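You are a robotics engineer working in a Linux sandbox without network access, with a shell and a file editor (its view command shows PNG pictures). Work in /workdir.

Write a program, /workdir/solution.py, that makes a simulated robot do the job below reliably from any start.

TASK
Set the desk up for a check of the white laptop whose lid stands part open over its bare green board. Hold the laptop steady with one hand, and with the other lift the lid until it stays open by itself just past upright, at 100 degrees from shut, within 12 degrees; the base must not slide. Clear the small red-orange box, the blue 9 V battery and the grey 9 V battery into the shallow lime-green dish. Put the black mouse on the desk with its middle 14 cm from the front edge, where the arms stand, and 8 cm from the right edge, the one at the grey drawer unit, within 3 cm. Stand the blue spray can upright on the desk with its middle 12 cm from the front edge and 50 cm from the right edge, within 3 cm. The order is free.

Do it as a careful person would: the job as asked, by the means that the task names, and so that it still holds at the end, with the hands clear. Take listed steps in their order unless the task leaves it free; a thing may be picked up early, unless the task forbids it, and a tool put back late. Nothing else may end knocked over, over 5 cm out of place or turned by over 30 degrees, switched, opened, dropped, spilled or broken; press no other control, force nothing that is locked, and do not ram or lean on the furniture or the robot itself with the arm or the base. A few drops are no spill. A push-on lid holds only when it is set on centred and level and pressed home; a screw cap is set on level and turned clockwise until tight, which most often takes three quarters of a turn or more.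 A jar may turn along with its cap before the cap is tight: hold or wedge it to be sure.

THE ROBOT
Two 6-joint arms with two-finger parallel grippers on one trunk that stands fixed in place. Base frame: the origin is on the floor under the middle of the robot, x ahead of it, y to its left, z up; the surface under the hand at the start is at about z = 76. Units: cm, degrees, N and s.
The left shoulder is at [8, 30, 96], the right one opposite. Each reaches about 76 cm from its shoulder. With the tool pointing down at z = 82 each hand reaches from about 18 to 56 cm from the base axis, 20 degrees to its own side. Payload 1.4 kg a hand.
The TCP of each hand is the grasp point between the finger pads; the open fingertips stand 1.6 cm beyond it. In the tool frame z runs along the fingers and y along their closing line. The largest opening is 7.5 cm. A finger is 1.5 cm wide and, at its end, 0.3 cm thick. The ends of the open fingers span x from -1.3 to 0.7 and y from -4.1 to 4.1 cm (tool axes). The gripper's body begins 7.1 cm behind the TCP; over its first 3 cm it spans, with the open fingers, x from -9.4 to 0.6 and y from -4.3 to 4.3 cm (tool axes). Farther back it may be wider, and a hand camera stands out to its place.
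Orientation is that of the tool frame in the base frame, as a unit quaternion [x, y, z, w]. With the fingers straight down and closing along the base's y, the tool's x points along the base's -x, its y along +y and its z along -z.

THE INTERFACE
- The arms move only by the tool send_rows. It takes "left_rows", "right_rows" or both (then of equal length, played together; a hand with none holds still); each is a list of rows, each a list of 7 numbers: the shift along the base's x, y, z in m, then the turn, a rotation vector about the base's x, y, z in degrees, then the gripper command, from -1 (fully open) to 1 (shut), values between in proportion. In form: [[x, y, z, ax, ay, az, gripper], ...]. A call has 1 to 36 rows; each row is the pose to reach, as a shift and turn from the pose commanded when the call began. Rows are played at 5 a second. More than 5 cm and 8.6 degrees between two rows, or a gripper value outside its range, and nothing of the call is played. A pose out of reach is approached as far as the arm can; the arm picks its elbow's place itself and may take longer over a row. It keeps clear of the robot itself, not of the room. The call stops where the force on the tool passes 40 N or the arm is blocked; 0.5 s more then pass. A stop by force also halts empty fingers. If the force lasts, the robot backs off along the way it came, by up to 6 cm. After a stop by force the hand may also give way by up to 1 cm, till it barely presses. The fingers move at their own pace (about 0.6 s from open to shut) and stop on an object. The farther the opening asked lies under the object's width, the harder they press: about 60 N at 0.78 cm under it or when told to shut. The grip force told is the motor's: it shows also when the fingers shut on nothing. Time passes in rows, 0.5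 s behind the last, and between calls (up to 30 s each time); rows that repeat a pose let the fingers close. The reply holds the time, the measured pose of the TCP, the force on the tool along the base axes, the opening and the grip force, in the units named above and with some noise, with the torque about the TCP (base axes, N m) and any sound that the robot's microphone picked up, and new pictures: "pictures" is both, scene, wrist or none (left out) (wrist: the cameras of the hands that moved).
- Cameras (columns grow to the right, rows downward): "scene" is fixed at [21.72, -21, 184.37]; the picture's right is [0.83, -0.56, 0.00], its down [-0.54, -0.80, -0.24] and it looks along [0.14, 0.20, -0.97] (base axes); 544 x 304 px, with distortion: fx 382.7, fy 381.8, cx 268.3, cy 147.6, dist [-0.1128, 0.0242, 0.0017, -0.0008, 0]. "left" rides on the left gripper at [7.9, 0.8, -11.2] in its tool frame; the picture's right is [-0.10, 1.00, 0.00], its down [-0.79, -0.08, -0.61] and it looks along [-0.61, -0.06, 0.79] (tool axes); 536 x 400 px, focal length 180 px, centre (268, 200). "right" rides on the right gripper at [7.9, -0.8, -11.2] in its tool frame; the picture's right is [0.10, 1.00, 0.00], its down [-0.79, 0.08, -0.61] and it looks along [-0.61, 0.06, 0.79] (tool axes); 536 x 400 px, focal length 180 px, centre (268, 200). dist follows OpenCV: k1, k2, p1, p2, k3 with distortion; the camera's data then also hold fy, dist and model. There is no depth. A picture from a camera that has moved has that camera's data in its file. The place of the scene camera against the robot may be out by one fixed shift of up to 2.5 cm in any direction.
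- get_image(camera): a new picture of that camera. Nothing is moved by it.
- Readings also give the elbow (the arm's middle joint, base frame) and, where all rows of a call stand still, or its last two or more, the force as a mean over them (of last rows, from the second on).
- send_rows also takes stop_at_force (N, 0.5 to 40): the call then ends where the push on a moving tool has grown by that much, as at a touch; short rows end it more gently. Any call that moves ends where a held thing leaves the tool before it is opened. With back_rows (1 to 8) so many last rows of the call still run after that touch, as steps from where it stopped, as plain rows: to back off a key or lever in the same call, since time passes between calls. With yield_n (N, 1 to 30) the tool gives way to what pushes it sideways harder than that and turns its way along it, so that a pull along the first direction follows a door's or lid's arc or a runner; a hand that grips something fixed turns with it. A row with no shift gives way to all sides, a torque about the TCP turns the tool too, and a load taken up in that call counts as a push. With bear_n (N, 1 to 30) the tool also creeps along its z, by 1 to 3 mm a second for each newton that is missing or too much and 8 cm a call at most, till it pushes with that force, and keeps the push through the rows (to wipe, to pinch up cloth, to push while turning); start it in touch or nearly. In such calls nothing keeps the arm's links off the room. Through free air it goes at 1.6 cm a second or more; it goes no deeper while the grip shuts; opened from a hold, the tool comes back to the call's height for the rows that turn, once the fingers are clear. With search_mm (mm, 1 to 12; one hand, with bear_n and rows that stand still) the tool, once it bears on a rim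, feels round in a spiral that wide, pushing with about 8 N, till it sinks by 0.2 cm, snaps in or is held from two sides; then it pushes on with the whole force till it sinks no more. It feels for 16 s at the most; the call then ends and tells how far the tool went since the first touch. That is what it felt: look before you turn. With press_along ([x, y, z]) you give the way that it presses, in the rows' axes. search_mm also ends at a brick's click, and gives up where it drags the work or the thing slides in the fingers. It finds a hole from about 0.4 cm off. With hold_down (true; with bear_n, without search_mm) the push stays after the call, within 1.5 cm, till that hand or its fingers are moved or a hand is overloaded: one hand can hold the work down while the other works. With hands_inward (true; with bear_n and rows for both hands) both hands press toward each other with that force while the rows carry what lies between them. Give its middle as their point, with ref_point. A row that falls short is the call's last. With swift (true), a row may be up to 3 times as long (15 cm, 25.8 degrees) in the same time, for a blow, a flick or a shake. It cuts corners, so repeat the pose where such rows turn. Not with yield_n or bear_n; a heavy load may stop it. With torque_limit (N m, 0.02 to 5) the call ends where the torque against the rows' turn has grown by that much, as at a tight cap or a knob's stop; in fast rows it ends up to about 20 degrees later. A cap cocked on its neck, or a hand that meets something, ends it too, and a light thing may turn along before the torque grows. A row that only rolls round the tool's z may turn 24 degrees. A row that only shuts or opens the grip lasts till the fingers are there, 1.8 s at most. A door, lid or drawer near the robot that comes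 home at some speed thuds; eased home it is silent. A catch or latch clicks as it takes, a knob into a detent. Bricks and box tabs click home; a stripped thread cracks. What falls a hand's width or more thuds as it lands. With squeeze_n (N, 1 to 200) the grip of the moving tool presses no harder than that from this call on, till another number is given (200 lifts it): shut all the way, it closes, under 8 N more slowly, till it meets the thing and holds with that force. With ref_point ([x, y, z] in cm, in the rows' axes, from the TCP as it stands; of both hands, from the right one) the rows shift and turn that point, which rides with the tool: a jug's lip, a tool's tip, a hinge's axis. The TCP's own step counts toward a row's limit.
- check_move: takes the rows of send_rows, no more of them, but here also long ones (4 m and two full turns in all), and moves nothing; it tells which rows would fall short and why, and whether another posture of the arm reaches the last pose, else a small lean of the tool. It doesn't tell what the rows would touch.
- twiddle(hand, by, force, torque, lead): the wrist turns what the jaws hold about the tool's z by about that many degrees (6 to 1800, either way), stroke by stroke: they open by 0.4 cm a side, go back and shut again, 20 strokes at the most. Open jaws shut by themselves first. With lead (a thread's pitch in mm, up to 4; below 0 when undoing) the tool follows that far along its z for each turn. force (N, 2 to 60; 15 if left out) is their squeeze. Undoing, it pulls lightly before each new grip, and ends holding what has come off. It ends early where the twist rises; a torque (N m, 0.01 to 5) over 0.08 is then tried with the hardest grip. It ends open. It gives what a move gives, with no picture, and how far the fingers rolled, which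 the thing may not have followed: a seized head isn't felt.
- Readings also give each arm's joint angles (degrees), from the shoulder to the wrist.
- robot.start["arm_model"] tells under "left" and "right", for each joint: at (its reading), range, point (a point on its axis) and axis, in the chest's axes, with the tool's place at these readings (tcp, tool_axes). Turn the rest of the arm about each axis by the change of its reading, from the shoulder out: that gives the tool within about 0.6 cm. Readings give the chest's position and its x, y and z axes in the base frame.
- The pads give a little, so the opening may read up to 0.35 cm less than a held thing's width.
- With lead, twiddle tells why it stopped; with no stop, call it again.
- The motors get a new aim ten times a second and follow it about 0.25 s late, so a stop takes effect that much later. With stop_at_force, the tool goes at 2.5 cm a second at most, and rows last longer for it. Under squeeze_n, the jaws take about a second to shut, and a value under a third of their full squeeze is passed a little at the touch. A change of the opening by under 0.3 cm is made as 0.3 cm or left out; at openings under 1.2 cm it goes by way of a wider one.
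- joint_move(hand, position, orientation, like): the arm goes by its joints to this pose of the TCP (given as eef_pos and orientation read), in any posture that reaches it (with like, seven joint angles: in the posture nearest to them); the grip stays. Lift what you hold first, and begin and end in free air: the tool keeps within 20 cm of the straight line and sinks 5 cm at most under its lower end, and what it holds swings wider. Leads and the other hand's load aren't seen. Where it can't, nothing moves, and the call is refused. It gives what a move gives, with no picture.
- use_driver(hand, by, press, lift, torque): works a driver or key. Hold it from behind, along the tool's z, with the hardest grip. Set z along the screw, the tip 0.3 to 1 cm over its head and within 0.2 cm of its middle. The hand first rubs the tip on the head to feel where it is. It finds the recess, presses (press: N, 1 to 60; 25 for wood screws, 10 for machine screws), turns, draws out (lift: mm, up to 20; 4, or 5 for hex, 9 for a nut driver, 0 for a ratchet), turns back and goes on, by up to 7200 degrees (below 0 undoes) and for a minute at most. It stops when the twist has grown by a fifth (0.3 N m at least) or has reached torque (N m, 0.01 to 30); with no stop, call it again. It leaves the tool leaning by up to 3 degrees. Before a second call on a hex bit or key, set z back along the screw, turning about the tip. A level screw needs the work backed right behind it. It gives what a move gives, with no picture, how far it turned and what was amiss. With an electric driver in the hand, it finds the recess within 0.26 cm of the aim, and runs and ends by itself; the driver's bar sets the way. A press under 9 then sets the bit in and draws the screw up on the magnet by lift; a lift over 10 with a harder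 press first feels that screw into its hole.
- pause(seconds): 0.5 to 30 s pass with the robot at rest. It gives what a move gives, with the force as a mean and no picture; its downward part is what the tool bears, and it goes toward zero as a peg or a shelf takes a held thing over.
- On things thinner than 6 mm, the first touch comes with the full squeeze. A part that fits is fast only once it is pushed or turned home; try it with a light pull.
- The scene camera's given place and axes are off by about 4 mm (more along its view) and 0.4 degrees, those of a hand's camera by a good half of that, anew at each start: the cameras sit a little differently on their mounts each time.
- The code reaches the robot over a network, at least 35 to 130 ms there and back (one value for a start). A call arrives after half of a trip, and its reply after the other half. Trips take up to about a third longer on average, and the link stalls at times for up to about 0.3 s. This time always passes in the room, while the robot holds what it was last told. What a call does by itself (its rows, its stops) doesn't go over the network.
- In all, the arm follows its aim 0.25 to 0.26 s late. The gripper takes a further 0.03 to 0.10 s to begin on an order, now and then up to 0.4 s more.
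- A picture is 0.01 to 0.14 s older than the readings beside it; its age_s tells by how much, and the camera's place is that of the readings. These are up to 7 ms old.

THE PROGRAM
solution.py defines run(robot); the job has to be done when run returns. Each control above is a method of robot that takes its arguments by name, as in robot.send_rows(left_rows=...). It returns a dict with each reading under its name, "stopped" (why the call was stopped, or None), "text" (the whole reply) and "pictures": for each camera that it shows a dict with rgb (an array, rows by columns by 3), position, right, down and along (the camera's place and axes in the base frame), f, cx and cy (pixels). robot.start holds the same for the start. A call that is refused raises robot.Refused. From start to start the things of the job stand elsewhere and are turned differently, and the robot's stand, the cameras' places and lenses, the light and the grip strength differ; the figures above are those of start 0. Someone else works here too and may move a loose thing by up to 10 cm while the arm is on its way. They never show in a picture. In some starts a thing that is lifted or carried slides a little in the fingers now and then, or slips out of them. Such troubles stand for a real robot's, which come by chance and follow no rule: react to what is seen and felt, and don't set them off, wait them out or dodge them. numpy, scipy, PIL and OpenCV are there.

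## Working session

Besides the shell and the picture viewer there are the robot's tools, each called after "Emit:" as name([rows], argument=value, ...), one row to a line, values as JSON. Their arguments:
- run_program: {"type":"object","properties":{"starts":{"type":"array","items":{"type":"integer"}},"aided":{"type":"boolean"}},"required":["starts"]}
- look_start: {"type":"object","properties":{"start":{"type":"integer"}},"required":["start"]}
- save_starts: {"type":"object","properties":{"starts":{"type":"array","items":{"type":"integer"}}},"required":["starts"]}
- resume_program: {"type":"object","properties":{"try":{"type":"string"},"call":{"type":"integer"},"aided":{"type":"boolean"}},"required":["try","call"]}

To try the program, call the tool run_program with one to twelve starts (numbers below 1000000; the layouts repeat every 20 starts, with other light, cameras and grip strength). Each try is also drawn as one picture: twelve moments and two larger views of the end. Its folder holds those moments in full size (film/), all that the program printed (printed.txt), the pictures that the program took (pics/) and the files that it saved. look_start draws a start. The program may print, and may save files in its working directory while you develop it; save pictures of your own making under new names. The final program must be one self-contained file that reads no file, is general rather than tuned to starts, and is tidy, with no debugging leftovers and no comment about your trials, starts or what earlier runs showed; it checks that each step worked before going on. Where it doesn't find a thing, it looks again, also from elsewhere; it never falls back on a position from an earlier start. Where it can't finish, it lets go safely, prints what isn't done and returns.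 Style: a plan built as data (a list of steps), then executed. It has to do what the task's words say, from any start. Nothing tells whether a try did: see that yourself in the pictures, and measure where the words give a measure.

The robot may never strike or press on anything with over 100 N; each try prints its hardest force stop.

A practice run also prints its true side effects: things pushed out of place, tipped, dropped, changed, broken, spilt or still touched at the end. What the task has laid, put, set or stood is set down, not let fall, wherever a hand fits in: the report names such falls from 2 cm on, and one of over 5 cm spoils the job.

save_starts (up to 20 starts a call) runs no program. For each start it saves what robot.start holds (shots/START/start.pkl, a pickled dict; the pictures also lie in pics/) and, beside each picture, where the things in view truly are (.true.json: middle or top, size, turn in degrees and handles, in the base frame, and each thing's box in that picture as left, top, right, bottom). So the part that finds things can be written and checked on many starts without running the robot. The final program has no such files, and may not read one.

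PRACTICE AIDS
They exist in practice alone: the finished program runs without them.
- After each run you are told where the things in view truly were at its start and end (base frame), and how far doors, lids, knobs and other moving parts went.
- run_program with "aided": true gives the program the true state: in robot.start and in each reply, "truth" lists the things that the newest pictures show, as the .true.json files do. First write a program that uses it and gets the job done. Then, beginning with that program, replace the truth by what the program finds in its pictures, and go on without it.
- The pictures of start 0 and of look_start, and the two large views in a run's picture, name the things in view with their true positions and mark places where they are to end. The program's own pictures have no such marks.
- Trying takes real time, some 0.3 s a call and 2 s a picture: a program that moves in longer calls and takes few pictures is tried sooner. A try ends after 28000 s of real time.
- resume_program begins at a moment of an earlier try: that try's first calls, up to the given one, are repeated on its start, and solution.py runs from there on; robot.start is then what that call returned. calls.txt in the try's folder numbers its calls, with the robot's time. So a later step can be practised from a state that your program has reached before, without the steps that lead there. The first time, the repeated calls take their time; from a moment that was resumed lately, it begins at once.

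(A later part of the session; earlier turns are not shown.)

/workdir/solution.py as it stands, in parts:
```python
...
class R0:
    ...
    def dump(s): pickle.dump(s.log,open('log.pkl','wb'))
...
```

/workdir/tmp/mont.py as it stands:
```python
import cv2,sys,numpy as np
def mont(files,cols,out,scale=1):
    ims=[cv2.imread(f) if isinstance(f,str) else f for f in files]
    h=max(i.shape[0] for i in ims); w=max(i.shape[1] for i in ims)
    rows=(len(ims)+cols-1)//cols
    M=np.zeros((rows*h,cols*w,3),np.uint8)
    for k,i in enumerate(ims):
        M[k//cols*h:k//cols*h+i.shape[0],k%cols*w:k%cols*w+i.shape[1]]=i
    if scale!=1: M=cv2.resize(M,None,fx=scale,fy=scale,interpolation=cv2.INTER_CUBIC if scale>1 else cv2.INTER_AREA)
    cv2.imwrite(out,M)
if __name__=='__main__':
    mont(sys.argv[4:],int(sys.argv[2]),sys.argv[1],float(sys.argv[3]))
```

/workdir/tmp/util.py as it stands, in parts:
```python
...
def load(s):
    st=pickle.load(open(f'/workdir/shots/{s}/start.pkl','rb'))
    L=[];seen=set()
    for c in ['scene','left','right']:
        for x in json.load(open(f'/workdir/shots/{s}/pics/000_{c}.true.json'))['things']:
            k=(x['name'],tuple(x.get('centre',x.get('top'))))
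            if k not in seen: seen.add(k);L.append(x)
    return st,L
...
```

View /workdir/tmp/a.png

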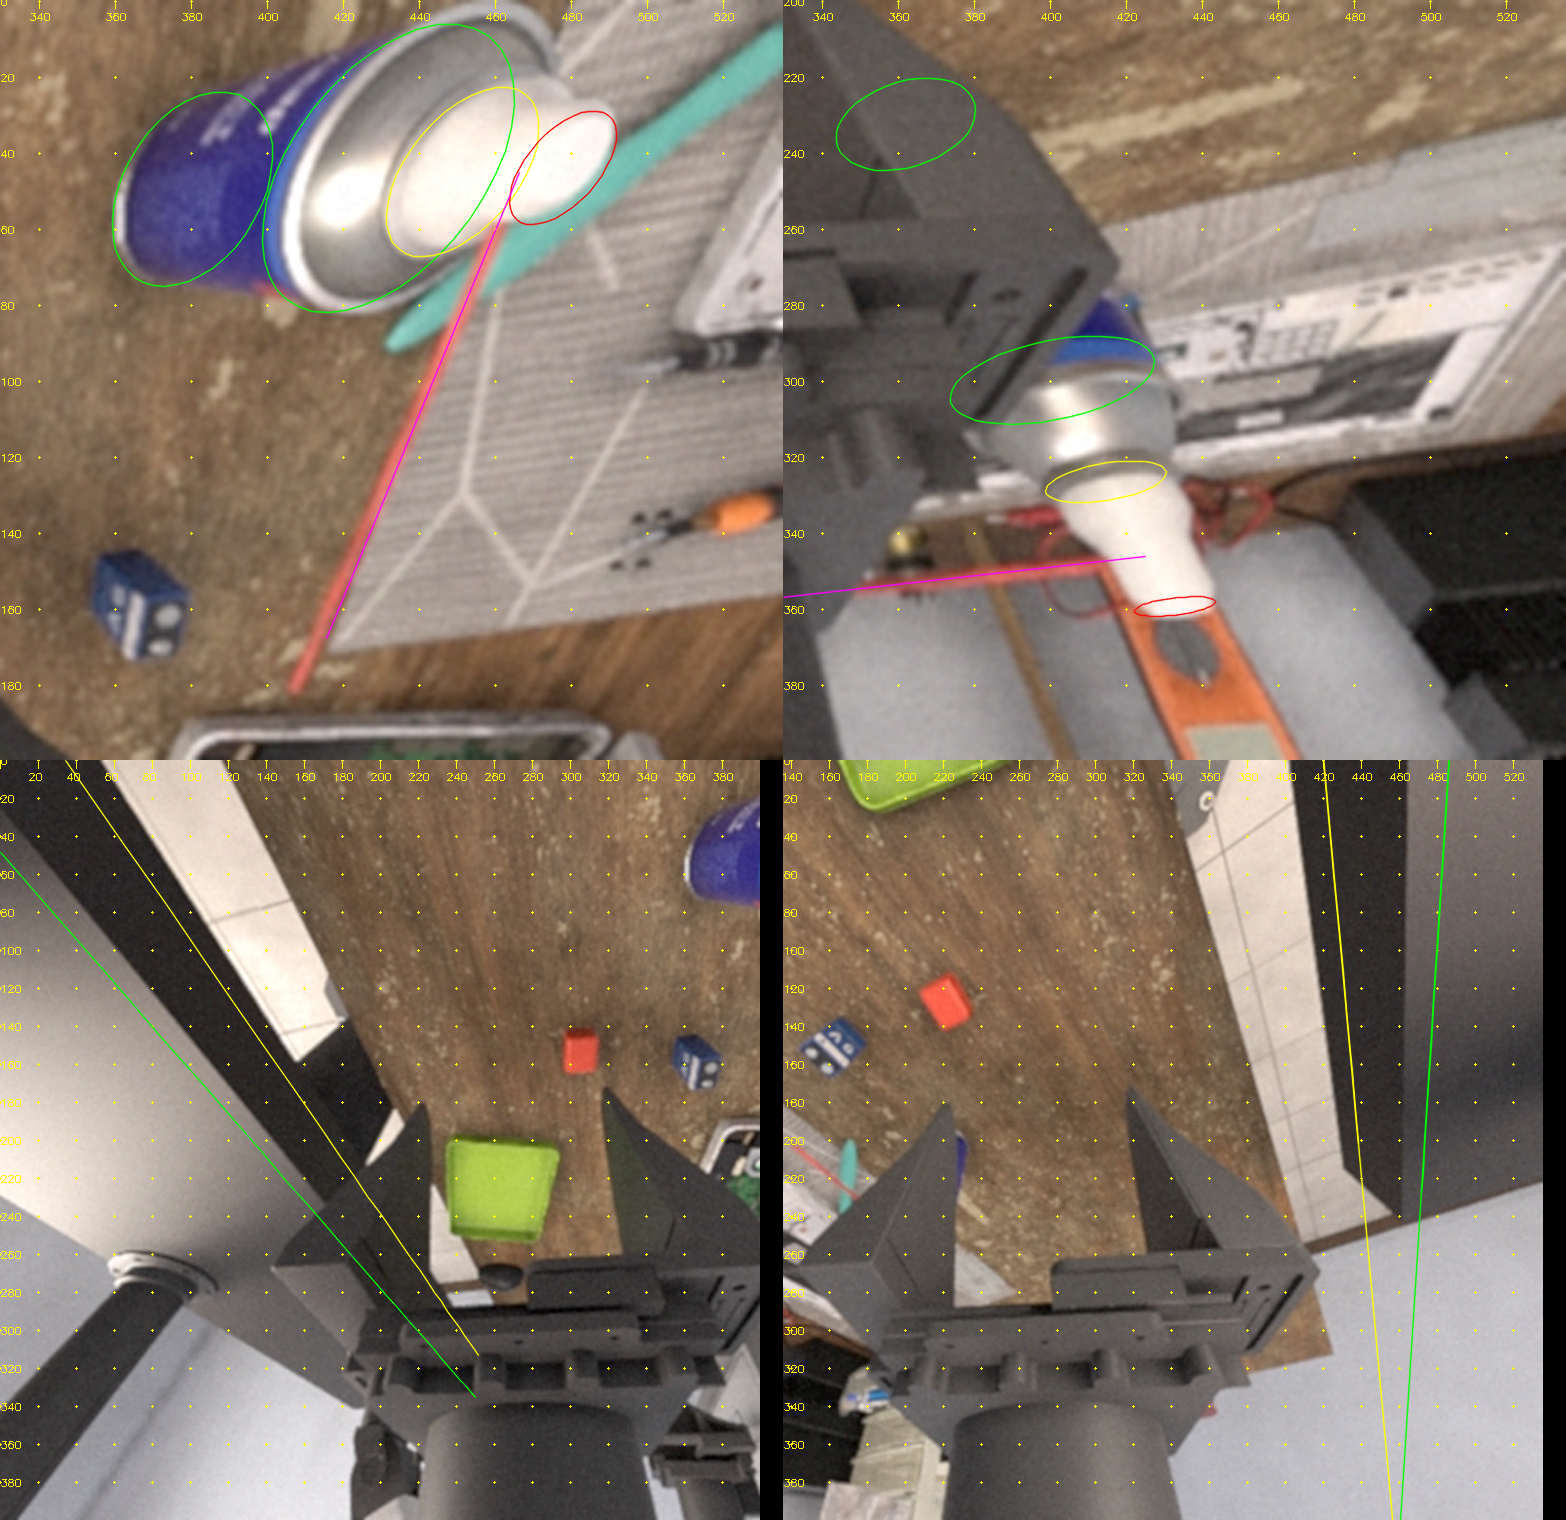

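```bash
cd /workdir; cat > dev/p1_geometry.py <<'E'
"""Sets the desk up for a check of the laptop: clears three small things into the dish,
places the mouse and the spray can, and lifts the lid while the other hand holds the base.

Units are cm, degrees and N in the robot's base frame. A tool pose is
[x, y, z, yaw, pitch, roll]; with all angles zero the fingers point straight down.
"""
from dataclasses import dataclass, replace
from itertools import product

import cv2
import numpy as np
from scipy.optimize import least_squares
from scipy.spatial.transform import Rotation

DESK_Z = 76.0
FULL_OPENING = 7.5
FINGERTIP = 1.6
FINGERS_DOWN = np.diag([-1.0, 1.0, -1.0])


class Trouble(Exception):
    """A step did not go as planned; the desk has to be looked at again."""


# ---------------------------------------------------------------- geometry

def turn(axes, *angles):
    """Rotation matrices about the moving axes named; the angles may be arrays."""
    angles = np.stack(np.broadcast_arrays(*angles), -1)
    return Rotation.from_euler(axes, angles, degrees=True).as_matrix()


def wrap(angle, period=360.0):
    return (angle + period / 2) % period - period / 2


def heading(angle):
    return np.array([np.cos(np.radians(angle)), np.sin(np.radians(angle)), 0.0])


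def tool_axes(pose):
    pose = np.asarray(pose, float)
    return turn("ZYX", pose[..., 3], -pose[..., 4], pose[..., 5]) @ FINGERS_DOWN


def tool_pose(position, axes):
    angles = Rotation.from_matrix(axes @ FINGERS_DOWN).as_euler("ZYX", degrees=True)
    return np.concatenate([np.broadcast_to(position, angles.shape), angles * [1, -1, 1]], -1)


def shifted(pose, shift):
    return np.asarray(pose, float) + np.r_[shift, 0, 0, 0]


@dataclass
class Solid:
    """A rectangle with rounded corners, drawn out along its own z."""
    centre: np.ndarray
    axes: np.ndarray
    size: tuple
    corner: float = 0.0

    def carried(self, position, axes):
        return Solid(position + axes @ self.centre, axes @ self.axes, self.size, self.corner)

    def distance(self, points):
        local = np.abs((points - self.centre) @ self.axes)
        u = local[..., 0] - self.size[0] / 2 + self.corner
        v = local[..., 1] - self.size[1] / 2 + self.corner
        side = np.hypot(np.maximum(u, 0), np.maximum(v, 0)) + np.minimum(np.maximum(u, v), 0)
        side, end = side - self.corner, local[..., 2] - self.size[2] / 2
        outside = np.hypot(np.maximum(side, 0), np.maximum(end, 0))
        return outside + np.minimum(np.maximum(side, end), 0)

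    def vertices(self):
        half = np.array(self.size) / 2 - [self.corner, self.corner, 0]
        angles = np.radians(np.arange(11.25, 360, 22.5) if self.corner else np.arange(45, 360, 90))
        ring = np.c_[np.cos(angles), np.sin(angles)]
        ring = np.sign(ring) * half[:2] + ring * self.corner
        points = np.vstack([np.c_[ring, np.full(len(ring), z)] for z in (-half[2], half[2])])
        return self.centre + points @ self.axes.T

    def balls(self, radius):
        """Rows of (x, y, z, radius) that fill the solid."""
        radius = min(radius, min(self.size) / 2)
        spans = [np.linspace(radius - s / 2, s / 2 - radius, int(np.ceil(s / radius / 1.5 - 0.34)))
                 for s in self.size]
        points = self.centre + np.array(list(product(*spans))) @ self.axes.T
        points = points[self.distance(points) < -0.6 * radius]
        return np.c_[points, np.minimum(radius, -self.distance(points)) + 0.1 * radius]


def block(xs, ys, zs, corner=0.0):
    spans = np.array([xs, ys, zs], float)
    return Solid(spans.mean(1), np.eye(3), tuple(np.ptp(spans, axis=1)), corner)


def cylinder(radius, zs):
    return block((-radius, radius), (-radius, radius), zs, radius)


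def gaps(balls, solids):
    """For each set of balls (..., n, 4), the smallest distance to any of the solids."""
    least = np.full(balls.shape[:-2], np.inf)
    for solid in solids:
        least = np.minimum(least, (solid.distance(balls[..., :3]) - balls[..., 3]).min(-1))
    return least
E
cat > dev/p2_robot.py <<'E'


# ---------------------------------------------------------------- the robot's shape and joints

# The trunk's plate that carries the arms, and the mast on it.
TRUNK = [block((-14, 16), (-39, 39), (78, 86.5)), block((-14, 0), (-8, 8), (86, 160))]

# Along a finger: tool z, how far it spreads to the tool's -x there, and its thickness.
FINGER_PROFILE = [(1.4, -1.1, 0.4), (0.8, -1.3, 0.5), (0.1, -1.6, 0.65), (-0.7, -2.2, 0.9),
                  (-1.6, -3.0, 1.2), (-2.6, -4.0, 1.5), (-3.8, -5.6, 1.9), (-5.0, -8.0, 2.2),
                  (-6.1, -9.4, 2.3)]
FINGER = np.array([(x, thick / 2, z, thick / 2) for z, back, thick in FINGER_PROFILE
                   for x in np.linspace(back + thick / 2, 0.7 - thick / 2,
                                        int((0.7 - back) / thick / 0.8) + 1)])
PALM = np.array([(x, y, -7.6, 1.5) for x in np.linspace(-8, -0.8, 5) for y in np.linspace(-3, 3, 5)]
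                + [(-4.4, 0, z, 3.6) for z in (-11, -14)] + [(-9, 0, -10.5, 2.2)]
                + [(x, 0, -12, 1.3) for x in (0, 2, 4)] + [(7.9, 0, -11.6, 2.4)])


def hand_balls(opening):
    """The gripper as balls in the tool frame."""
    finger = FINGER + [0, opening / 2, 0, 0]
    return np.vstack([finger, finger * [1, -1, 1, 1], PALM])


def placed_balls(balls, positions, axes):
    centres = positions[:, None] + balls[:, :3] @ axes.transpose(0, 2, 1)
    return np.concatenate([centres, np.broadcast_to(balls[:, 3:], (*centres.shape[:2], 1))], -1)


class Linkage:
    """Closed-form inverse kinematics of one arm, with the lengths of the robot's own model."""

    def __init__(self, model, chest):
        points = np.array(model["point"]) + chest
        base, shoulder, elbow, wrist = points[[0, 1, 3, 4]]
        axes = np.array(model["tool_axes"]).T
        knuckle = points[6] + axes[:, 2] * ((points[5] - points[6]) @ axes[:, 2])
        self.base = np.r_[base[:2], shoulder[2]]
        self.offset = np.linalg.norm(shoulder - self.base)
        self.upper = np.linalg.norm(elbow - shoulder)
        self.fore = np.linalg.norm(wrist - elbow)
        self.neck = np.linalg.norm(knuckle - wrist)
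        self.knuckle = (knuckle - model["tcp"] - chest) @ axes
        bend = np.degrees(np.arccos((elbow - shoulder) @ (wrist - elbow) / self.upper / self.fore))
        self.crank = model["at"][3] - bend
        self.limits = np.array(model["range"])[[1, 3, 4, 5, 6]]

    def azimuth(self, positions, axes):
        reach = positions + axes @ self.knuckle - self.base
        return np.degrees(np.arctan2(reach[..., 1], reach[..., 0]))

    @staticmethod
    def wrist_angles(azimuth, axes):
        local = turn("Z", -azimuth) @ axes @ FINGERS_DOWN
        return Rotation.from_matrix(local).as_euler("YXZ", degrees=True)

    def solve(self, positions, axes):
        """For each pose: the degrees left to the nearest joint limit, and the arm as balls."""
        azimuth = self.azimuth(positions, axes)
        tip, swing, spin = self.wrist_angles(azimuth, axes).T
        out, up = turn("Z", azimuth)[:, :, 0], np.array([0, 0, 1.0])

        def direction(lean):
            return np.sin(np.radians(lean))[:, None] * out + np.cos(np.radians(lean))[:, None] * up

        knuckle = positions + axes @ self.knuckle
        wrist = knuckle + self.neck * direction(tip)
        shoulder = self.base + self.offset * out
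        ahead, above = ((wrist - shoulder) * out).sum(1), (wrist - shoulder)[:, 2]
        cosine = (ahead**2 + above**2 - self.upper**2 - self.fore**2) / (2 * self.upper * self.fore)
        bend = np.arccos(np.clip(cosine, -1, 1))
        lean = np.degrees(np.arctan2(ahead, above) - np.arctan2(
            self.fore * np.sin(bend), self.upper + self.fore * np.cos(bend)))
        bend = np.degrees(bend)
        joints = np.c_[lean, bend + self.crank, 180 + tip - lean - bend - self.crank,
                       90 + swing, spin]
        slack = np.minimum(joints - self.limits[:, 0], self.limits[:, 1] - joints).min(1)
        slack = np.minimum.reduce([slack, bend - 15, 70 - np.abs(swing), 100 - np.abs(azimuth)])
        elbow = shoulder + self.upper * direction(lean)
        centres = [knuckle, wrist] + [elbow + (wrist - elbow) * t for t in (0.8, 0.6, 0.4, 0.2)]
        centres += [shoulder + (elbow - shoulder) * t for t in (1, 0.8, 0.6, 0.4, 0.2)]
        return slack, np.concatenate([np.stack(centres, 1), np.full((len(slack), 11, 1), 4.8)], -1)


class Arm:
    """One arm: what is read of it, how far that is from the truth, and what it holds."""

    def __init__(self, side, reading):
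        self.side = side
        self.linkage = Linkage(reading["arm_model"][side], np.array(reading["chest position"]))
        self.shift_error = np.zeros(3)
        self.wrist_error = np.zeros(3)
        self.jaws = FULL_OPENING
        self.load = np.zeros((0, 4))
        self.read(reading)

    def read(self, reading):
        self.read_position = np.array(reading[self.side + "_eef_pos"], float)
        self.read_axes = Rotation.from_quat(reading[self.side + "_orientation"]).as_matrix()
        self.opening = reading[self.side + "_grip_width"]
        self.force = np.array(reading[self.side + "_wrist_force"], float)

    def _offset(self, azimuth, positions, axes, sign):
        angles = self.linkage.wrist_angles(azimuth, axes) + sign * self.wrist_error
        plane = turn("Z", azimuth)
        return (positions + sign * plane @ self.shift_error,
                plane @ turn("YXZ", *angles.T) @ FINGERS_DOWN)

    def frame(self):
        """Where the tool truly is: its position and axes."""
        azimuth = self.linkage.azimuth(self.read_position, self.read_axes)
        return self._offset(azimuth, self.read_position, self.read_axes, 1)

    def pose(self):
        return tool_pose(*self.frame())

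    def as_read(self, poses):
        """The readings at which the tool truly stands at these poses."""
        true = read = poses[:, :3], tool_axes(poses)
        for _ in range(2):
            read = self._offset(self.linkage.azimuth(*read), *true, -1)
        return read

    def calibrate(self, position, axes):
        """Learns the readings' error from a measurement of where the tool truly is."""
        azimuth = self.linkage.azimuth(self.read_position, self.read_axes)
        self.shift_error = turn("Z", -azimuth) @ (position - self.read_position)
        self.wrist_error = wrap(self.linkage.wrist_angles(azimuth, axes)
                                - self.linkage.wrist_angles(azimuth, self.read_axes))

    def balls(self):
        position, axes = self.frame()
        hand = placed_balls(hand_balls(self.opening), position[None], axes[None])[0]
        links = self.linkage.solve(self.read_position[None], self.read_axes[None])[1][0]
        return np.vstack([hand, links])
E
cat > tmp/t1.py <<'E'
import pickle
exec(open('/workdir/dev/p1_geometry.py').read()+open('/workdir/dev/p2_robot.py').read())
np.set_printoptions(precision=2,suppress=True,linewidth=200)
L=pickle.load(open('/workdir/runs/002_start0/log.pkl','rb'))
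for side in('left','right'):
    a=Arm(side,L[0][1]); k=a.linkage; print(k.base,k.offset,k.upper,k.fore,k.neck,k.knuckle,k.crank,len(hand_balls(3)))
    for tag,r in L[:-1:3]:
        a.read(r); s,b=k.solve(a.read_position[None],a.read_axes[None]); print(tag,s,b[0,6,:3]-r[side+'_elbow'],r[side+'_joint angles'],a.pose())
print(block((-1.3,1.3),(-.9,.9),(0,4.8)).balls(.6).shape, cylinder(2.3,(0,9)).balls(2.3), block((0,10),(-.15,.15),(0,.3)).balls(.6).shape)
E
python3 tmp/t1.py
```

```text
[ 6.01 30.01 96.02] 2.000024999843752 26.40362285747924 25.21995638378464 7.399101703332413 [ -4.4    0.   -16.63] 13.736037119745703 124
start [28.23] [-0.01 -0.03 -0.01] [-0.3, 26.7, 0.0, 93.2, 59.8, 89.6, -0.4] [[39.79 30.1  88.49 -0.11  0.23 -0.34]]
b [26.63] [0.03 0.04 0.05] [28.3, 19.3, 0.0, 98.6, 61.5, 89.9, 3.0] [[ 33.23  15.05  90.69 -25.29   0.72  -0.07]]
c [40.15] [-0.07  0.05  0.07] [28.5, 24.4, 0.0, 107.4, 48.0, 90.1, 3.6] [[ 32.97  15.08  84.11 -24.96   0.22   0.05]]
f [24.06] [ 0.01  0.02 -0.  ] [36.0, 13.5, 0.0, 102.1, 64.0, 89.6, -63.4] [[ 33.37  14.83  92.44 -99.41   0.63   0.21]]
i [24.85] [0.   0.06 0.03] [14.1, 12.4, 0.0, 104.2, 63.3, 89.7, 15.0] [[32.91 21.97 92.14  1.03  0.11 -0.34]]
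k [30.51] [ 0.04 -0.01  0.01] [9.9, 7.2, 0.0, 116.3, 57.5, 90.0, 9.5] [[29.78 25.11 89.72 -0.46 -1.03  0.11]]
n [12.4] [-0.05 -0.01  0.03] [37.6, 16.7, 0.0, 78.9, 75.6, 96.4, 37.5] [[ 33.06   8.13 100.45   0.38  10.91  -0.38]]
[  6.01 -29.99  96.02] 2.000024999843752 26.39481199023778 25.23264155810881 7.396833958484236 [ -4.4    0.   -16.63] 13.761899696200203 124
start [28.22] [ 0.   -0.03 -0.02] [0.2, 26.8, 0.0, 93.3, 59.9, 90.5, -0.2] [[ 39.7  -30.01  88.41   0.46  -0.    -0.46]]
b [28.22] [ 0.   -0.02 -0.02] [0.3, 26.8, 0.0, 93.3, 59.9, 90.5, -0.2] [[ 39.7  -29.99  88.41   0.57  -0.    -0.46]]
c [28.22] [ 0.   -0.02 -0.02] [0.3, 26.8, 0.0, 93.3, 59.9, 90.5, -0.2] [[ 39.7  -29.99  88.41   0.57  -0.    -0.46]]
f [28.22] [ 0.   -0.02 -0.02] [0.3, 26.8, 0.0, 93.3, 59.9, 90.5, -0.2] [[ 39.7  -29.99  88.41   0.57  -0.    -0.46]]
i [28.22] [ 0.   -0.02 -0.02] [0.3, 26.8, 0.0, 93.3, 59.9, 90.5, -0.2] [[ 39.7  -29.99  88.41   0.57  -0.    -0.46]]
k [28.22] [ 0.   -0.02 -0.02] [0.3, 26.8, 0.0, 93.3, 59.9, 90.5, -0.2] [[ 39.7  -29.99  88.41   0.57  -0.    -0.46]]
n [30.05] [-0.04  0.05  0.02] [20.3, -8.5, 0.0, 102.2, 58.1, 60.3, -41.4] [[ 33.14 -13.89 104.47  68.78  40.13   1.08]]
(30, 4) [[0.   0.   2.3  2.53]
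 [0.   0.   4.5  2.53]
 [0.   0.   6.7  2.53]] (45, 4)
```

```bash
cd /workdir; python3 - <<'E'
s=open('dev/p1_geometry.py').read()
a=s.index('def turn(');b=s.index('def wrap(')
s=s[:a]+'''def turn(axes, *angles):
    """Rotation matrices about the moving axes named; the angles may be arrays."""
    result = np.eye(3)
    for axis, angle in zip(axes, angles):
        i, j, k = np.roll([0, 1, 2], -"XYZ".index(axis))
        step = np.zeros((*np.shape(angle), 3, 3))
        step[..., i, i] = 1
        step[..., j, j] = step[..., k, k] = np.cos(np.radians(angle))
        step[..., k, j] = np.sin(np.radians(angle))
        step[..., j, k] = -step[..., k, j]
        result = result @ step
    return result


'''+s[b:]
open('dev/p1_geometry.py','w').write(s)
E
cat > dev/p3_things.py <<'E'


# ---------------------------------------------------------------- the things on the desk

BOX, BLUE_CELL, GREY_CELL = "red-orange box", "blue battery", "grey battery"
MOUSE, CAN, DISH, LAPTOP = "mouse", "spray can", "dish", "laptop"

DISH_SIZE, DISH_WALL, DISH_FLOOR = (15.0, 11.0, 1.8), 0.8, 0.2
BASE_DEPTH, BASE_WIDTH, BASE_HEIGHT = 18.6, 27.9, 1.8
HINGE, LID_LENGTH, LID_THICKNESS = np.array([9.4, 0.0, 2.2]), 18.5, 0.6
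STRAW = block((0.7, 10.3), (-0.15, 0.15), (11.85, 12.15))


def dish_parts():
    a, b, height = DISH_SIZE[0] / 2, DISH_SIZE[1] / 2, DISH_SIZE[2]
    return ([block((s * a, s * (a - DISH_WALL)), (-b, b), (0, height)) for s in (-1, 1)]
            + [block((-a, a), (s * b, s * (b - DISH_WALL)), (0, height)) for s in (-1, 1)])


# Each thing stands on the origin of its own frame; the first solid is its body.
SHAPES = {
    BOX: [block((-1.2, 1.2), (-1.5, 1.5), (0, 2.4))],
    BLUE_CELL: [block((-1.3, 1.3), (-0.9, 0.9), (0, 4.8))],
    GREY_CELL: [block((-1.3, 1.3), (-0.9, 0.9), (0, 4.8))],
    MOUSE: [block((-2.3, 2.3), (-3.5, 3.5), (0, 3.0), 2.2)],
    CAN: [cylinder(2.3, (0, 9.0)), cylinder(1.8, (9.0, 10.6)), cylinder(1.0, (10.6, 12.7)), STRAW],
    DISH: dish_parts(),
    LAPTOP: [block((-BASE_DEPTH / 2, BASE_DEPTH / 2), (-BASE_WIDTH / 2, BASE_WIDTH / 2),
                   (0, BASE_HEIGHT))],
}


def lid_solid(angle):
    """The lid in the laptop's frame, whose x runs from the front to the hinge."""
    lid = block((-LID_LENGTH, 0), (-BASE_WIDTH / 2, BASE_WIDTH / 2),
                (-LID_THICKNESS / 2, LID_THICKNESS / 2))
    return lid.carried(HINGE, turn("Y", angle))


@dataclass
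class Thing:
    name: str
    position: np.ndarray
    axes: np.ndarray
    lid: float = 0.0

    def at(self, points):
        return self.position + np.asarray(points, float) @ self.axes.T

    def solids(self):
        parts = SHAPES[self.name] + ([lid_solid(self.lid)] if self.name == LAPTOP else [])
        return [part.carried(self.position, self.axes) for part in parts]

    def balls(self):
        return np.vstack([solid.balls(0.9) for solid in self.solids()])

    def carried(self, position, axes):
        return replace(self, position=position + axes @ self.position, axes=axes @ self.axes)

    def seen_from(self, position, axes):
        return self.carried(-axes.T @ position, axes.T)

    @property
    def middle(self):
        return self.position if self.name == DISH else self.at(SHAPES[self.name][0].centre)

    @property
    def yaw(self):
        return np.degrees(np.arctan2(self.axes[1, 0], self.axes[0, 0]))

    @property
    def upright(self):
        return self.axes[2, 2] > 0.9

    def heights(self):
        heights = self.solids()[0].vertices()[:, 2]
        return heights.min(), heights.max()


def resting(name, x, y, axes, floor=DESK_Z):
    """The thing turned as given, with its middle over (x, y) and its body on the floor."""
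    thing = Thing(name, np.zeros(3), axes)
    return thing.carried(np.array([x, y, floor]) - [*thing.middle[:2], thing.heights()[0]], np.eye(3))


@dataclass
class Desk:
    """The front right corner of the desk top, and how the desk is turned."""
    corner: np.ndarray
    yaw: float

    def point(self, from_front, from_right):
        return self.corner + turn("Z", self.yaw) @ [from_front, from_right, 0]

    def measure(self, points):
        """How far points lie from the front edge and from the right edge."""
        return ((points - self.corner) @ turn("Z", self.yaw))[..., :2]

    def furniture(self):
        """What stands round the free front strip of the desk, with room to spare."""
        zones = [block((31, 90), (-60, -0.5), (-40, 19)),    # drawer unit
                 block((42, 90), (-60, -10), (19, 32)),      # bin on it
                 block((35.5, 70), (35, 83), (0, 2.6)),      # work mat and what lies on it
                 block((30, 70), (80, 130), (0, 4)),         # tray of screws
                 block((48, 90), (84, 130), (0, 25)),        # parts cabinet
                 block((54, 90), (5, 40), (0, 12))]          # devices behind the laptop
        return [zone.carried(self.corner, turn("Z", self.yaw)) for zone in zones]
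E
cat > dev/p5_motion.py <<'E'


# ---------------------------------------------------------------- finding room for the arms

MIN_SLACK = 4.0


def trace(waypoints, step, turn_step=7.0):
    """Poses along straight lines through the waypoints, without the first one."""
    poses = []
    for a, b in zip(waypoints, waypoints[1:]):
        count = int(np.ceil(max(np.linalg.norm((b - a)[:3]) / step,
                                np.abs((b - a)[3:]).sum() / turn_step, 1)))
        poses.append(a + (b - a) * np.arange(1, count + 1)[:, None] / count)
    return np.vstack(poses)


def unwound(arm, poses):
    """The same poses, with the yaw counted the way that the wrist can turn."""
    poses = np.array(poses, float)
    azimuth = arm.linkage.azimuth(poses[..., :3], tool_axes(poses))
    poses[..., 3] = azimuth + wrap(poses[..., 3] - azimuth)
    return poses


class Room:
    """Tells how freely an arm moves among the given solids and beside the other arm."""

    def __init__(self, arm, other, solids):
        self.arm = arm
        self.solids = solids
        self.other = other.balls()[2 * len(FINGER)::2]
        foot = cylinder(5.5, (-10, 5)).carried(arm.linkage.base, np.eye(3))
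        self.robot = TRUNK + [foot]

    def slack(self, poses):
        return self.arm.linkage.solve(*self.arm.as_read(poses))[0]

    def gaps(self, poses, balls):
        """The smallest distance to anything but the desk top, for each pose."""
        hand = placed_balls(balls, poses[:, :3], tool_axes(poses))
        links = self.arm.linkage.solve(*self.arm.as_read(poses))[1]
        coarse = np.concatenate([hand[:, ::4], links], 1)
        apart = (np.linalg.norm(coarse[:, :, None, :3] - self.other[:, :3], axis=-1)
                 - coarse[:, :, None, 3] - self.other[:, 3]).min((1, 2))
        bulk = hand[:, 2 * len(FINGER):2 * len(FINGER) + len(PALM)]
        return np.minimum.reduce([gaps(hand, self.solids + self.robot), gaps(links, self.solids),
                                  apart - 2, (bulk[..., 2] - bulk[..., 3]).min(1) - DESK_Z])

    def route(self, goal, balls, wanted, climb_cost=1.0):
        """The cheapest waypoints to the goal that keep the wanted distance from everything."""
        start, goal = unwound(self.arm, [self.arm.pose(), goal])
        ends = np.array([start, goal])
        end_gaps, least_slack = self.gaps(ends, balls), min(MIN_SLACK, *self.slack(ends)) - 1.5
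        random = np.random.default_rng(0)
        options = [[start, goal]]
        for height in max(start[2], goal[2]) + np.array([0, 2, 4, 6, 9, 12, 15]):
            up, down = (np.r_[pose[:2], height, pose[3:]] for pose in ends)
            options.append([start, up, down, goal])
            for _ in range(45):
                mix = random.uniform(0.1, 0.9, 2).repeat(3)
                via = up + (down - up) * mix + random.normal(0, [8, 8, 0, 25, 6, 0])
                via[4] += random.uniform(0, 1.5) * max(0, height - 88)
                options += [[start, via, goal], [start, up, via, down, goal]]

        def cost(option):
            steps = np.diff(option, axis=0)
            return (np.linalg.norm(steps[:, :3], axis=1).sum() + np.abs(steps[:, 3:]).sum() / 15
                    + climb_cost * max(pose[2] for pose in option))

        best, best_margin = None, -np.inf
        for option in sorted(options, key=cost):
            poses = trace(option, 1.5)
            if self.slack(poses).min() < least_slack:
                continue
            from_ends = np.linalg.norm((poses[:, None] - ends) * [1, 1, 1, 0.1, 0.1, 0.1], axis=-1)
            needed = np.minimum(wanted, (end_gaps - 0.15 + 0.25 * from_ends).min(1))
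            margin = (self.gaps(poses, balls) - needed).min()
            if margin >= 0:
                return option[1:]
            if margin > best_margin:
                best, best_margin = option, margin
        if best_margin > -0.5 * wanted:
            return best[1:]
        raise Trouble(f"no free way for the {self.arm.side} hand")


# ---------------------------------------------------------------- driving the arms

class Drive:
    """Sends true tool poses to the robot as rows, and keeps the arms' readings."""

    def __init__(self, robot):
        self.robot = robot
        self.arms = {side: Arm(side, robot.start) for side in ("left", "right")}

    def other(self, arm):
        return self.arms["right" if arm.side == "left" else "left"]

    def send(self, arm, shifts, turns, **options):
        grip = float(np.clip(1 - 2 * arm.jaws / FULL_OPENING, -1, 1))
        rows = [[*map(float, shift / 100), *map(float, spin), grip]
                for shift, spin in zip(shifts, turns)]
        try:
            reply = self.robot.send_rows(**{arm.side + "_rows": rows}, **options)
        except self.robot.Refused as refusal:
            raise Trouble(f"a move was refused: {refusal}") from refusal
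        for each in self.arms.values():
            each.read(reply)
        return reply["stopped"]

    def follow(self, arm, waypoints, step=3.0, **options):
        """Moves through the waypoints; returns why it stopped short, or None."""
        poses = trace(unwound(arm, [arm.pose(), *waypoints]), step)
        poses = np.vstack([poses, poses[-1]])
        for part in np.array_split(poses, np.ceil(len(poses) / 36)):
            positions, axes = arm.as_read(part)
            turns = Rotation.from_matrix(axes @ arm.read_axes.T).as_rotvec(degrees=True)
            stopped = self.send(arm, positions - arm.read_position, turns, **options)
            if stopped:
                return stopped
        return None

    def move(self, arm, waypoints, step=3.0, within=None):
        """Moves through free air, and makes up for the soft joints where it has to be exact."""
        for _ in range(4):
            stopped = self.follow(arm, waypoints, step)
            if stopped:
                raise Trouble(stopped)
            waypoints = waypoints[-1:]
            miss = np.linalg.norm(arm.pose()[:3] - waypoints[0][:3])
            if miss < (within or 1.5):
                return
        if miss > 1.5:
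            raise Trouble(f"the {arm.side} hand stays {miss:.1f} cm short of its aim")

    def set_jaws(self, arm, opening, rows=4, **options):
        arm.jaws = opening
        return self.send(arm, np.zeros((rows, 3)), np.zeros((rows, 3)), **options)
E
cat > dev/x_lid.py <<'E'

import pickle
np.set_printoptions(precision=2,suppress=True,linewidth=200)
class Spy:
    def __init__(s,robot): s.r=robot; s.start=robot.start; s.Refused=robot.Refused; s.log=[('start',{},robot.start)]; s.truth={}; s.note(robot.start)
    def note(s,r):
        for x in r.get('truth',[]): s.truth[x['name']]=x
    def __getattr__(s,n):
        def f(**kw):
            r=getattr(s.r,n)(**kw); s.log.append((n,kw,r)); s.note(r); return r
        return f
def run(robot):
    robot=Spy(robot); D=Drive(robot); L,R=D.arms['left'],D.arms['right']
    def say(t,a):
        r=robot.log[-1][2]
        print(t,a.side,a.pose(),'F',a.force,'w',a.opening,r.get('stopped'),robot.truth['laptop lid']['now'],robot.truth['opened laptop']['centre'])
    try:
        t=robot.truth['opened laptop']; lap=Thing(LAPTOP,np.array(t['centre'])-[0,0,.9],turn('Z',t['yaw']+90),55)
        D.move(L,[np.array([36,32,97,-10,10,0.]),np.array([30,42,101,-65,20,0.])]); say('park',L)
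        D.move(R,[np.array([34,-30,97,10,10,0.]),np.array([26,-40,101,65,20,0.])]); say('park',R)
        for c in('scene','left','right'): robot.get_image(camera=c)
        p=lap.at([-8.0,10.5,1.8]); 
        D.set_jaws(L,0,squeeze_n=20)
        h=np.r_[p+[-3,2,14],-30,25,0]
        D.move(L,[np.array([36,20,101,-40,25,0.]),h]); say('hover',L); robot.get_image(camera='left')
        tip=lambda q,y,pt: np.r_[q-1.6*tool_axes([0,0,0,y,pt,0])[:,2],y,pt,0]
        D.move(L,[tip(p+[0,0,3],-30,25)],within=.2); say('near',L); robot.get_image(camera='left')
        D.follow(L,[tip(p+[0,0,-1.5],-30,25)],step=.3,stop_at_force=8); say('touch',L); robot.get_image(camera='left')
        D.send(L,np.zeros((8,3)),np.zeros((8,3)),bear_n=12,hold_down=True,press_along=[0,0,-1]); say('bear',L); print(robot.log[-1][2]['text'][-400:]); robot.get_image(camera='left')
        D.set_jaws(R,0,squeeze_n=20)
        def on(a,off=0): return lap.at(HINGE+turn('Y',a)@[-17.2,-7,-.3-off])
        D.move(R,[np.array([32,-28,100,20,40,0.]),tip(on(55,4),5,70)],within=.3); say('ready',R); robot.get_image(camera='right'); robot.get_image(camera='scene')
        for a in(60,70,85,100):
            D.follow(R,[tip(on(b),5,70) for b in np.arange(a-15 if a>70 else a-5,a+1,2.5)[1:]],step=1); say('push %d'%a,R); robot.get_image(camera='right'); say('',L)
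        robot.get_image(camera='scene')
        D.move(R,[tip(on(100,5),5,70)]); robot.get_image(camera='right'); say('back',R)
        D.move(L,[tip(p+[0,0,6],-30,25)]); robot.get_image(camera='scene'); say('up',L)
    finally:
        pickle.dump(robot.log,open('log.pkl','wb'))
E
cat dev/p1_geometry.py dev/p2_robot.py dev/p3_things.py dev/p5_motion.py dev/x_lid.py > solution.py; python3 -c "import solution"
```

```text
(no output)
```

Emit:
run_program(starts=[0], aided=true)

```text
start 0: the program ran to its end; ended at 50 s after 36 calls; force stops 0; side effects: none; picture: runs/003_start0/film.png
truly, at the start (base frame, cm): opened laptop middle [56.7, -14.3, 76.9], turned -100.0 degrees; laptop lid middle [61.1, -15.1, 85.7], turned to 55.0 degrees (shut 0.0, open 130.0); wireless mouse middle [23.6, -21.0, 77.5], turned -104.0 degrees; bare desk edge top [32.5, 36.0, 76.0], turned -90.0 degrees; small orange box middle [37.7, 11.1, 77.2], turned 172.0 degrees; green parts dish middle [27.3, -4.0, 76.9], turned 72.0 degrees; 9 V battery middle [46.3, 8.8, 78.4], turned -92.0 degrees; 9 V battery middle [42.0, -15.9, 78.4], turned -77.0 degrees; contact cleaner can middle [47.5, 21.3, 81.3], turned 63.0 degrees; spray button middle [47.4, 20.1, 87.7], slid to -0.0 (shut 0.0, open 0.2); touchpad bracket middle [59.8, 40.2, 76.2], turned -94.0 degrees; old toothbrush middle [61.0, 20.7, 77.3], turned 37.0 degrees; keyboard ribbon middle [66.8, 26.5, 77.2], its own corners [[61.8, 27.8, 76.5], [61.8, 25.4, 76.9], [71.8, 25.1, 77.0], [72.0, 27.5, 77.0]], 100% lying open; laptop fan middle [54.9, -4.8, 77.2], turned to 0.0 degrees (shut 0.0, open 360.0); woven work mat middle [72.3, 25.0, 76.1], turned -92.0 degrees; laptop top case middle [73.3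, 27.9, 76.8], turned -93.0 degrees
truly, at the end (base frame, cm): opened laptop middle [57.2, -14.4, 76.9], turned -99.0 degrees; laptop lid middle [61.6, -15.1, 85.7], turned to 54.6 degrees (shut 0.0, open 130.0); wireless mouse middle [23.6, -21.0, 77.5], turned -104.0 degrees; small orange box middle [37.7, 11.1, 77.2], turned 172.0 degrees; green parts dish middle [27.3, -4.0, 76.9], turned 72.0 degrees; 9 V battery middle [46.3, 8.8, 78.4], turned -92.0 degrees; 9 V battery middle [42.0, -15.9, 78.4], turned -77.0 degrees; contact cleaner can middle [47.5, 21.3, 81.3], turned 63.0 degrees; laptop fan middle [55.2, -5.0, 77.2], turned to -0.1 degrees (shut 0.0, open 360.0); spray button middle [47.4, 20.1, 87.7], slid to -0.0 (shut 0.0, open 0.2); card reader middle [70.7, -6.8, 76.7], turned -100.0 degrees; tape roll middle [78.8, -11.1, 82.8], turned to -0.0 degrees (shut 0.0, open 360.0); orange precision screwdriver middle [70.9, 7.4, 76.8], turned 99.0 degrees; old toothbrush middle [61.0, 20.7, 77.3], turned 37.0 degrees; tape dispenser middle [77.6, -11.1, 81.0], turned -90.0 degrees; red precision screwdriver middle [69.1, 12.9, 76.9], turned 86.0 degrees
truly, parts that move: laptop lid turns from 0 (shut) to 130 (open) degrees: 55 at the start, 54.6 to 55 on the way, 54.6 at the end; spray button slides from 0 (shut) to 2 (open) mm: -0 at the start, -0 to -0 on the way, -0 at the end; laptop fan turns from 0 (shut) to 360 (open) degrees: 0 at the start, -0.1 to 0 on the way, -0.1 at the end; tape roll turns from 0 (shut) to 360 (open) degrees: -0 at the start, -0 to -0 on the way, -0 at the end
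park left [ 29.8   41.91 100.88 -64.76  19.64  -0.23] F [-2.1 -2.8 -3. ] w 7.5 None 55.0 [56.7, -14.3, 76.9]
park right [ 25.88 -40.   100.87  64.56  19.56  -0.09] F [-1.6  2.7 -2.8] w 7.5 None 55.0 [56.7, -14.3, 76.9]
hover left [ 47.73  -0.39  92.14 -29.99  25.56  -0.33] F [-5.9  4.2 -2.6] w 0.0 None 55.0 [56.7, -14.3, 76.9]
near left [ 50.02  -2.26  81.81 -30.02  24.77  -0.06] F [ 5.  -4.9 -1.7] w 0.0 None 55.0 [56.7, -14.3, 76.9]
touch left [ 50.    -2.26  81.49 -30.01  25.02  -0.11] F [-0.8 -0.6 -0.2] w 0.0 stopped in row 4 (left hand): the force on the tool changed by as much as was asked; the commanded pose now lies on the row's line, as far along as the tool got 55.0 [56.7, -14.3, 76.9]
bear left [ 50.4   -2.45  79.53 -29.8   26.79  -0.42] F [-7.3  3.8  5.6] w 0.0 None 55.0 [56.7, -14.3, 76.9]
.2, -0.5]
right_mean force: [-0.05, 0.24, -0.14]
right_ft_torque: [-0.02, -0.02, 0.0]
right_grip_width: 7.5
right_finger_force: 0.1
right_joint angles: [-30.2, -9.7, 0.0, 105.6, 85.6, 70.6, -95.1]
right_elbow: [3.9, -28.8, 122.0]
left joints allow a turn about the tool's z of: [120.0, -110.0]
chest position: [-0.0, 0.01, 96.02]
chest axes: [[1.0, 0.0, 0.0001], [0.0, 1.0, 0.0], [-0.0001, 0.0, 1.0]]
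ready right [ 50.21 -20.6   90.52   4.66  70.44   0.36] F [-0.6 -1.7 -1.9] w 0.0 None 54.7 [56.7, -14.3, 76.9]
push 60 right [ 54.76 -21.09  93.9    3.15  70.8    1.7 ] F [-6.5 -0.2 -1.1] w 0.0 None 54.9 [57.4, -14.5, 76.9]
 left [ 50.87  -2.95  79.5  -29.88  28.44  -0.58] F [-3.   1.5  8.4] w 0.0 None 54.9 [57.4, -14.5, 76.9]
push 70 right [ 57.21 -21.8   94.89   4.87  70.27  -0.34] F [-4.6 -0.4  0.6] w 0.0 None 54.9 [57.4, -14.5, 76.9]
 left [ 50.87  -2.95  79.49 -29.88  28.44  -0.58] F [-3.4  2.2  8.7] w 0.0 None 54.9 [57.4, -14.5, 76.9]
push 85 right [ 61.44 -22.78  95.99   4.81  70.12   0.12] F [-4.5 -0.1 -0.4] w 0.0 None 54.8 [57.4, -14.5, 76.9]
 left [ 50.87  -2.96  79.49 -29.88  28.44  -0.58] F [-2.8  2.8  9.1] w 0.0 None 54.8 [57.4, -14.5, 76.9]
push 100 right [ 66.01 -23.37  95.82   5.77  69.69  -0.67] F [-5.8 -0.6 -0.3] w 0.0 None 54.8 [57.4, -14.5, 76.9]
 left [ 50.87  -2.96  79.49 -29.88  28.44  -0.58] F [-3.2  0.9  9.1] w 0.0 None 54.8 [57.4, -14.5, 76.9]
back right [ 61.16 -22.72  95.57   5.98  68.77  -0.62] F [ 7.7  0.9 -1.6] w 0.0 None 54.8 [57.4, -14.5, 76.9]
up left [ 50.28  -2.5   85.62 -30.16  25.39  -0.1 ] F [ 3.  -1.3 -0.7] w 0.0 None 54.6 [57.2, -14.4, 76.9]
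```

```bash
cd /workdir; ls runs/003_start0/pics | grep png | tr '\n' ' '; P=runs/003_start0/pics; python3 - <<'E'
import sys,glob; sys.path.insert(0,'/workdir/tmp')
from mont import mont
f=sorted(glob.glob('/workdir/runs/003_start0/pics/*.png'))[3:]
mont(f[:12],3,'/workdir/tmp/a.png')
E
```

```text
000_left.png 000_right.png 000_scene.png 004_scene.png 005_left.png 006_right.png 010_left.png 016_left.png 018_left.png 021_left.png 027_right.png 028_scene.png 030_right.png 032_right.png 035_right.png 037_right.png 038_scene.png 040_right.png 043_scene.png 
```

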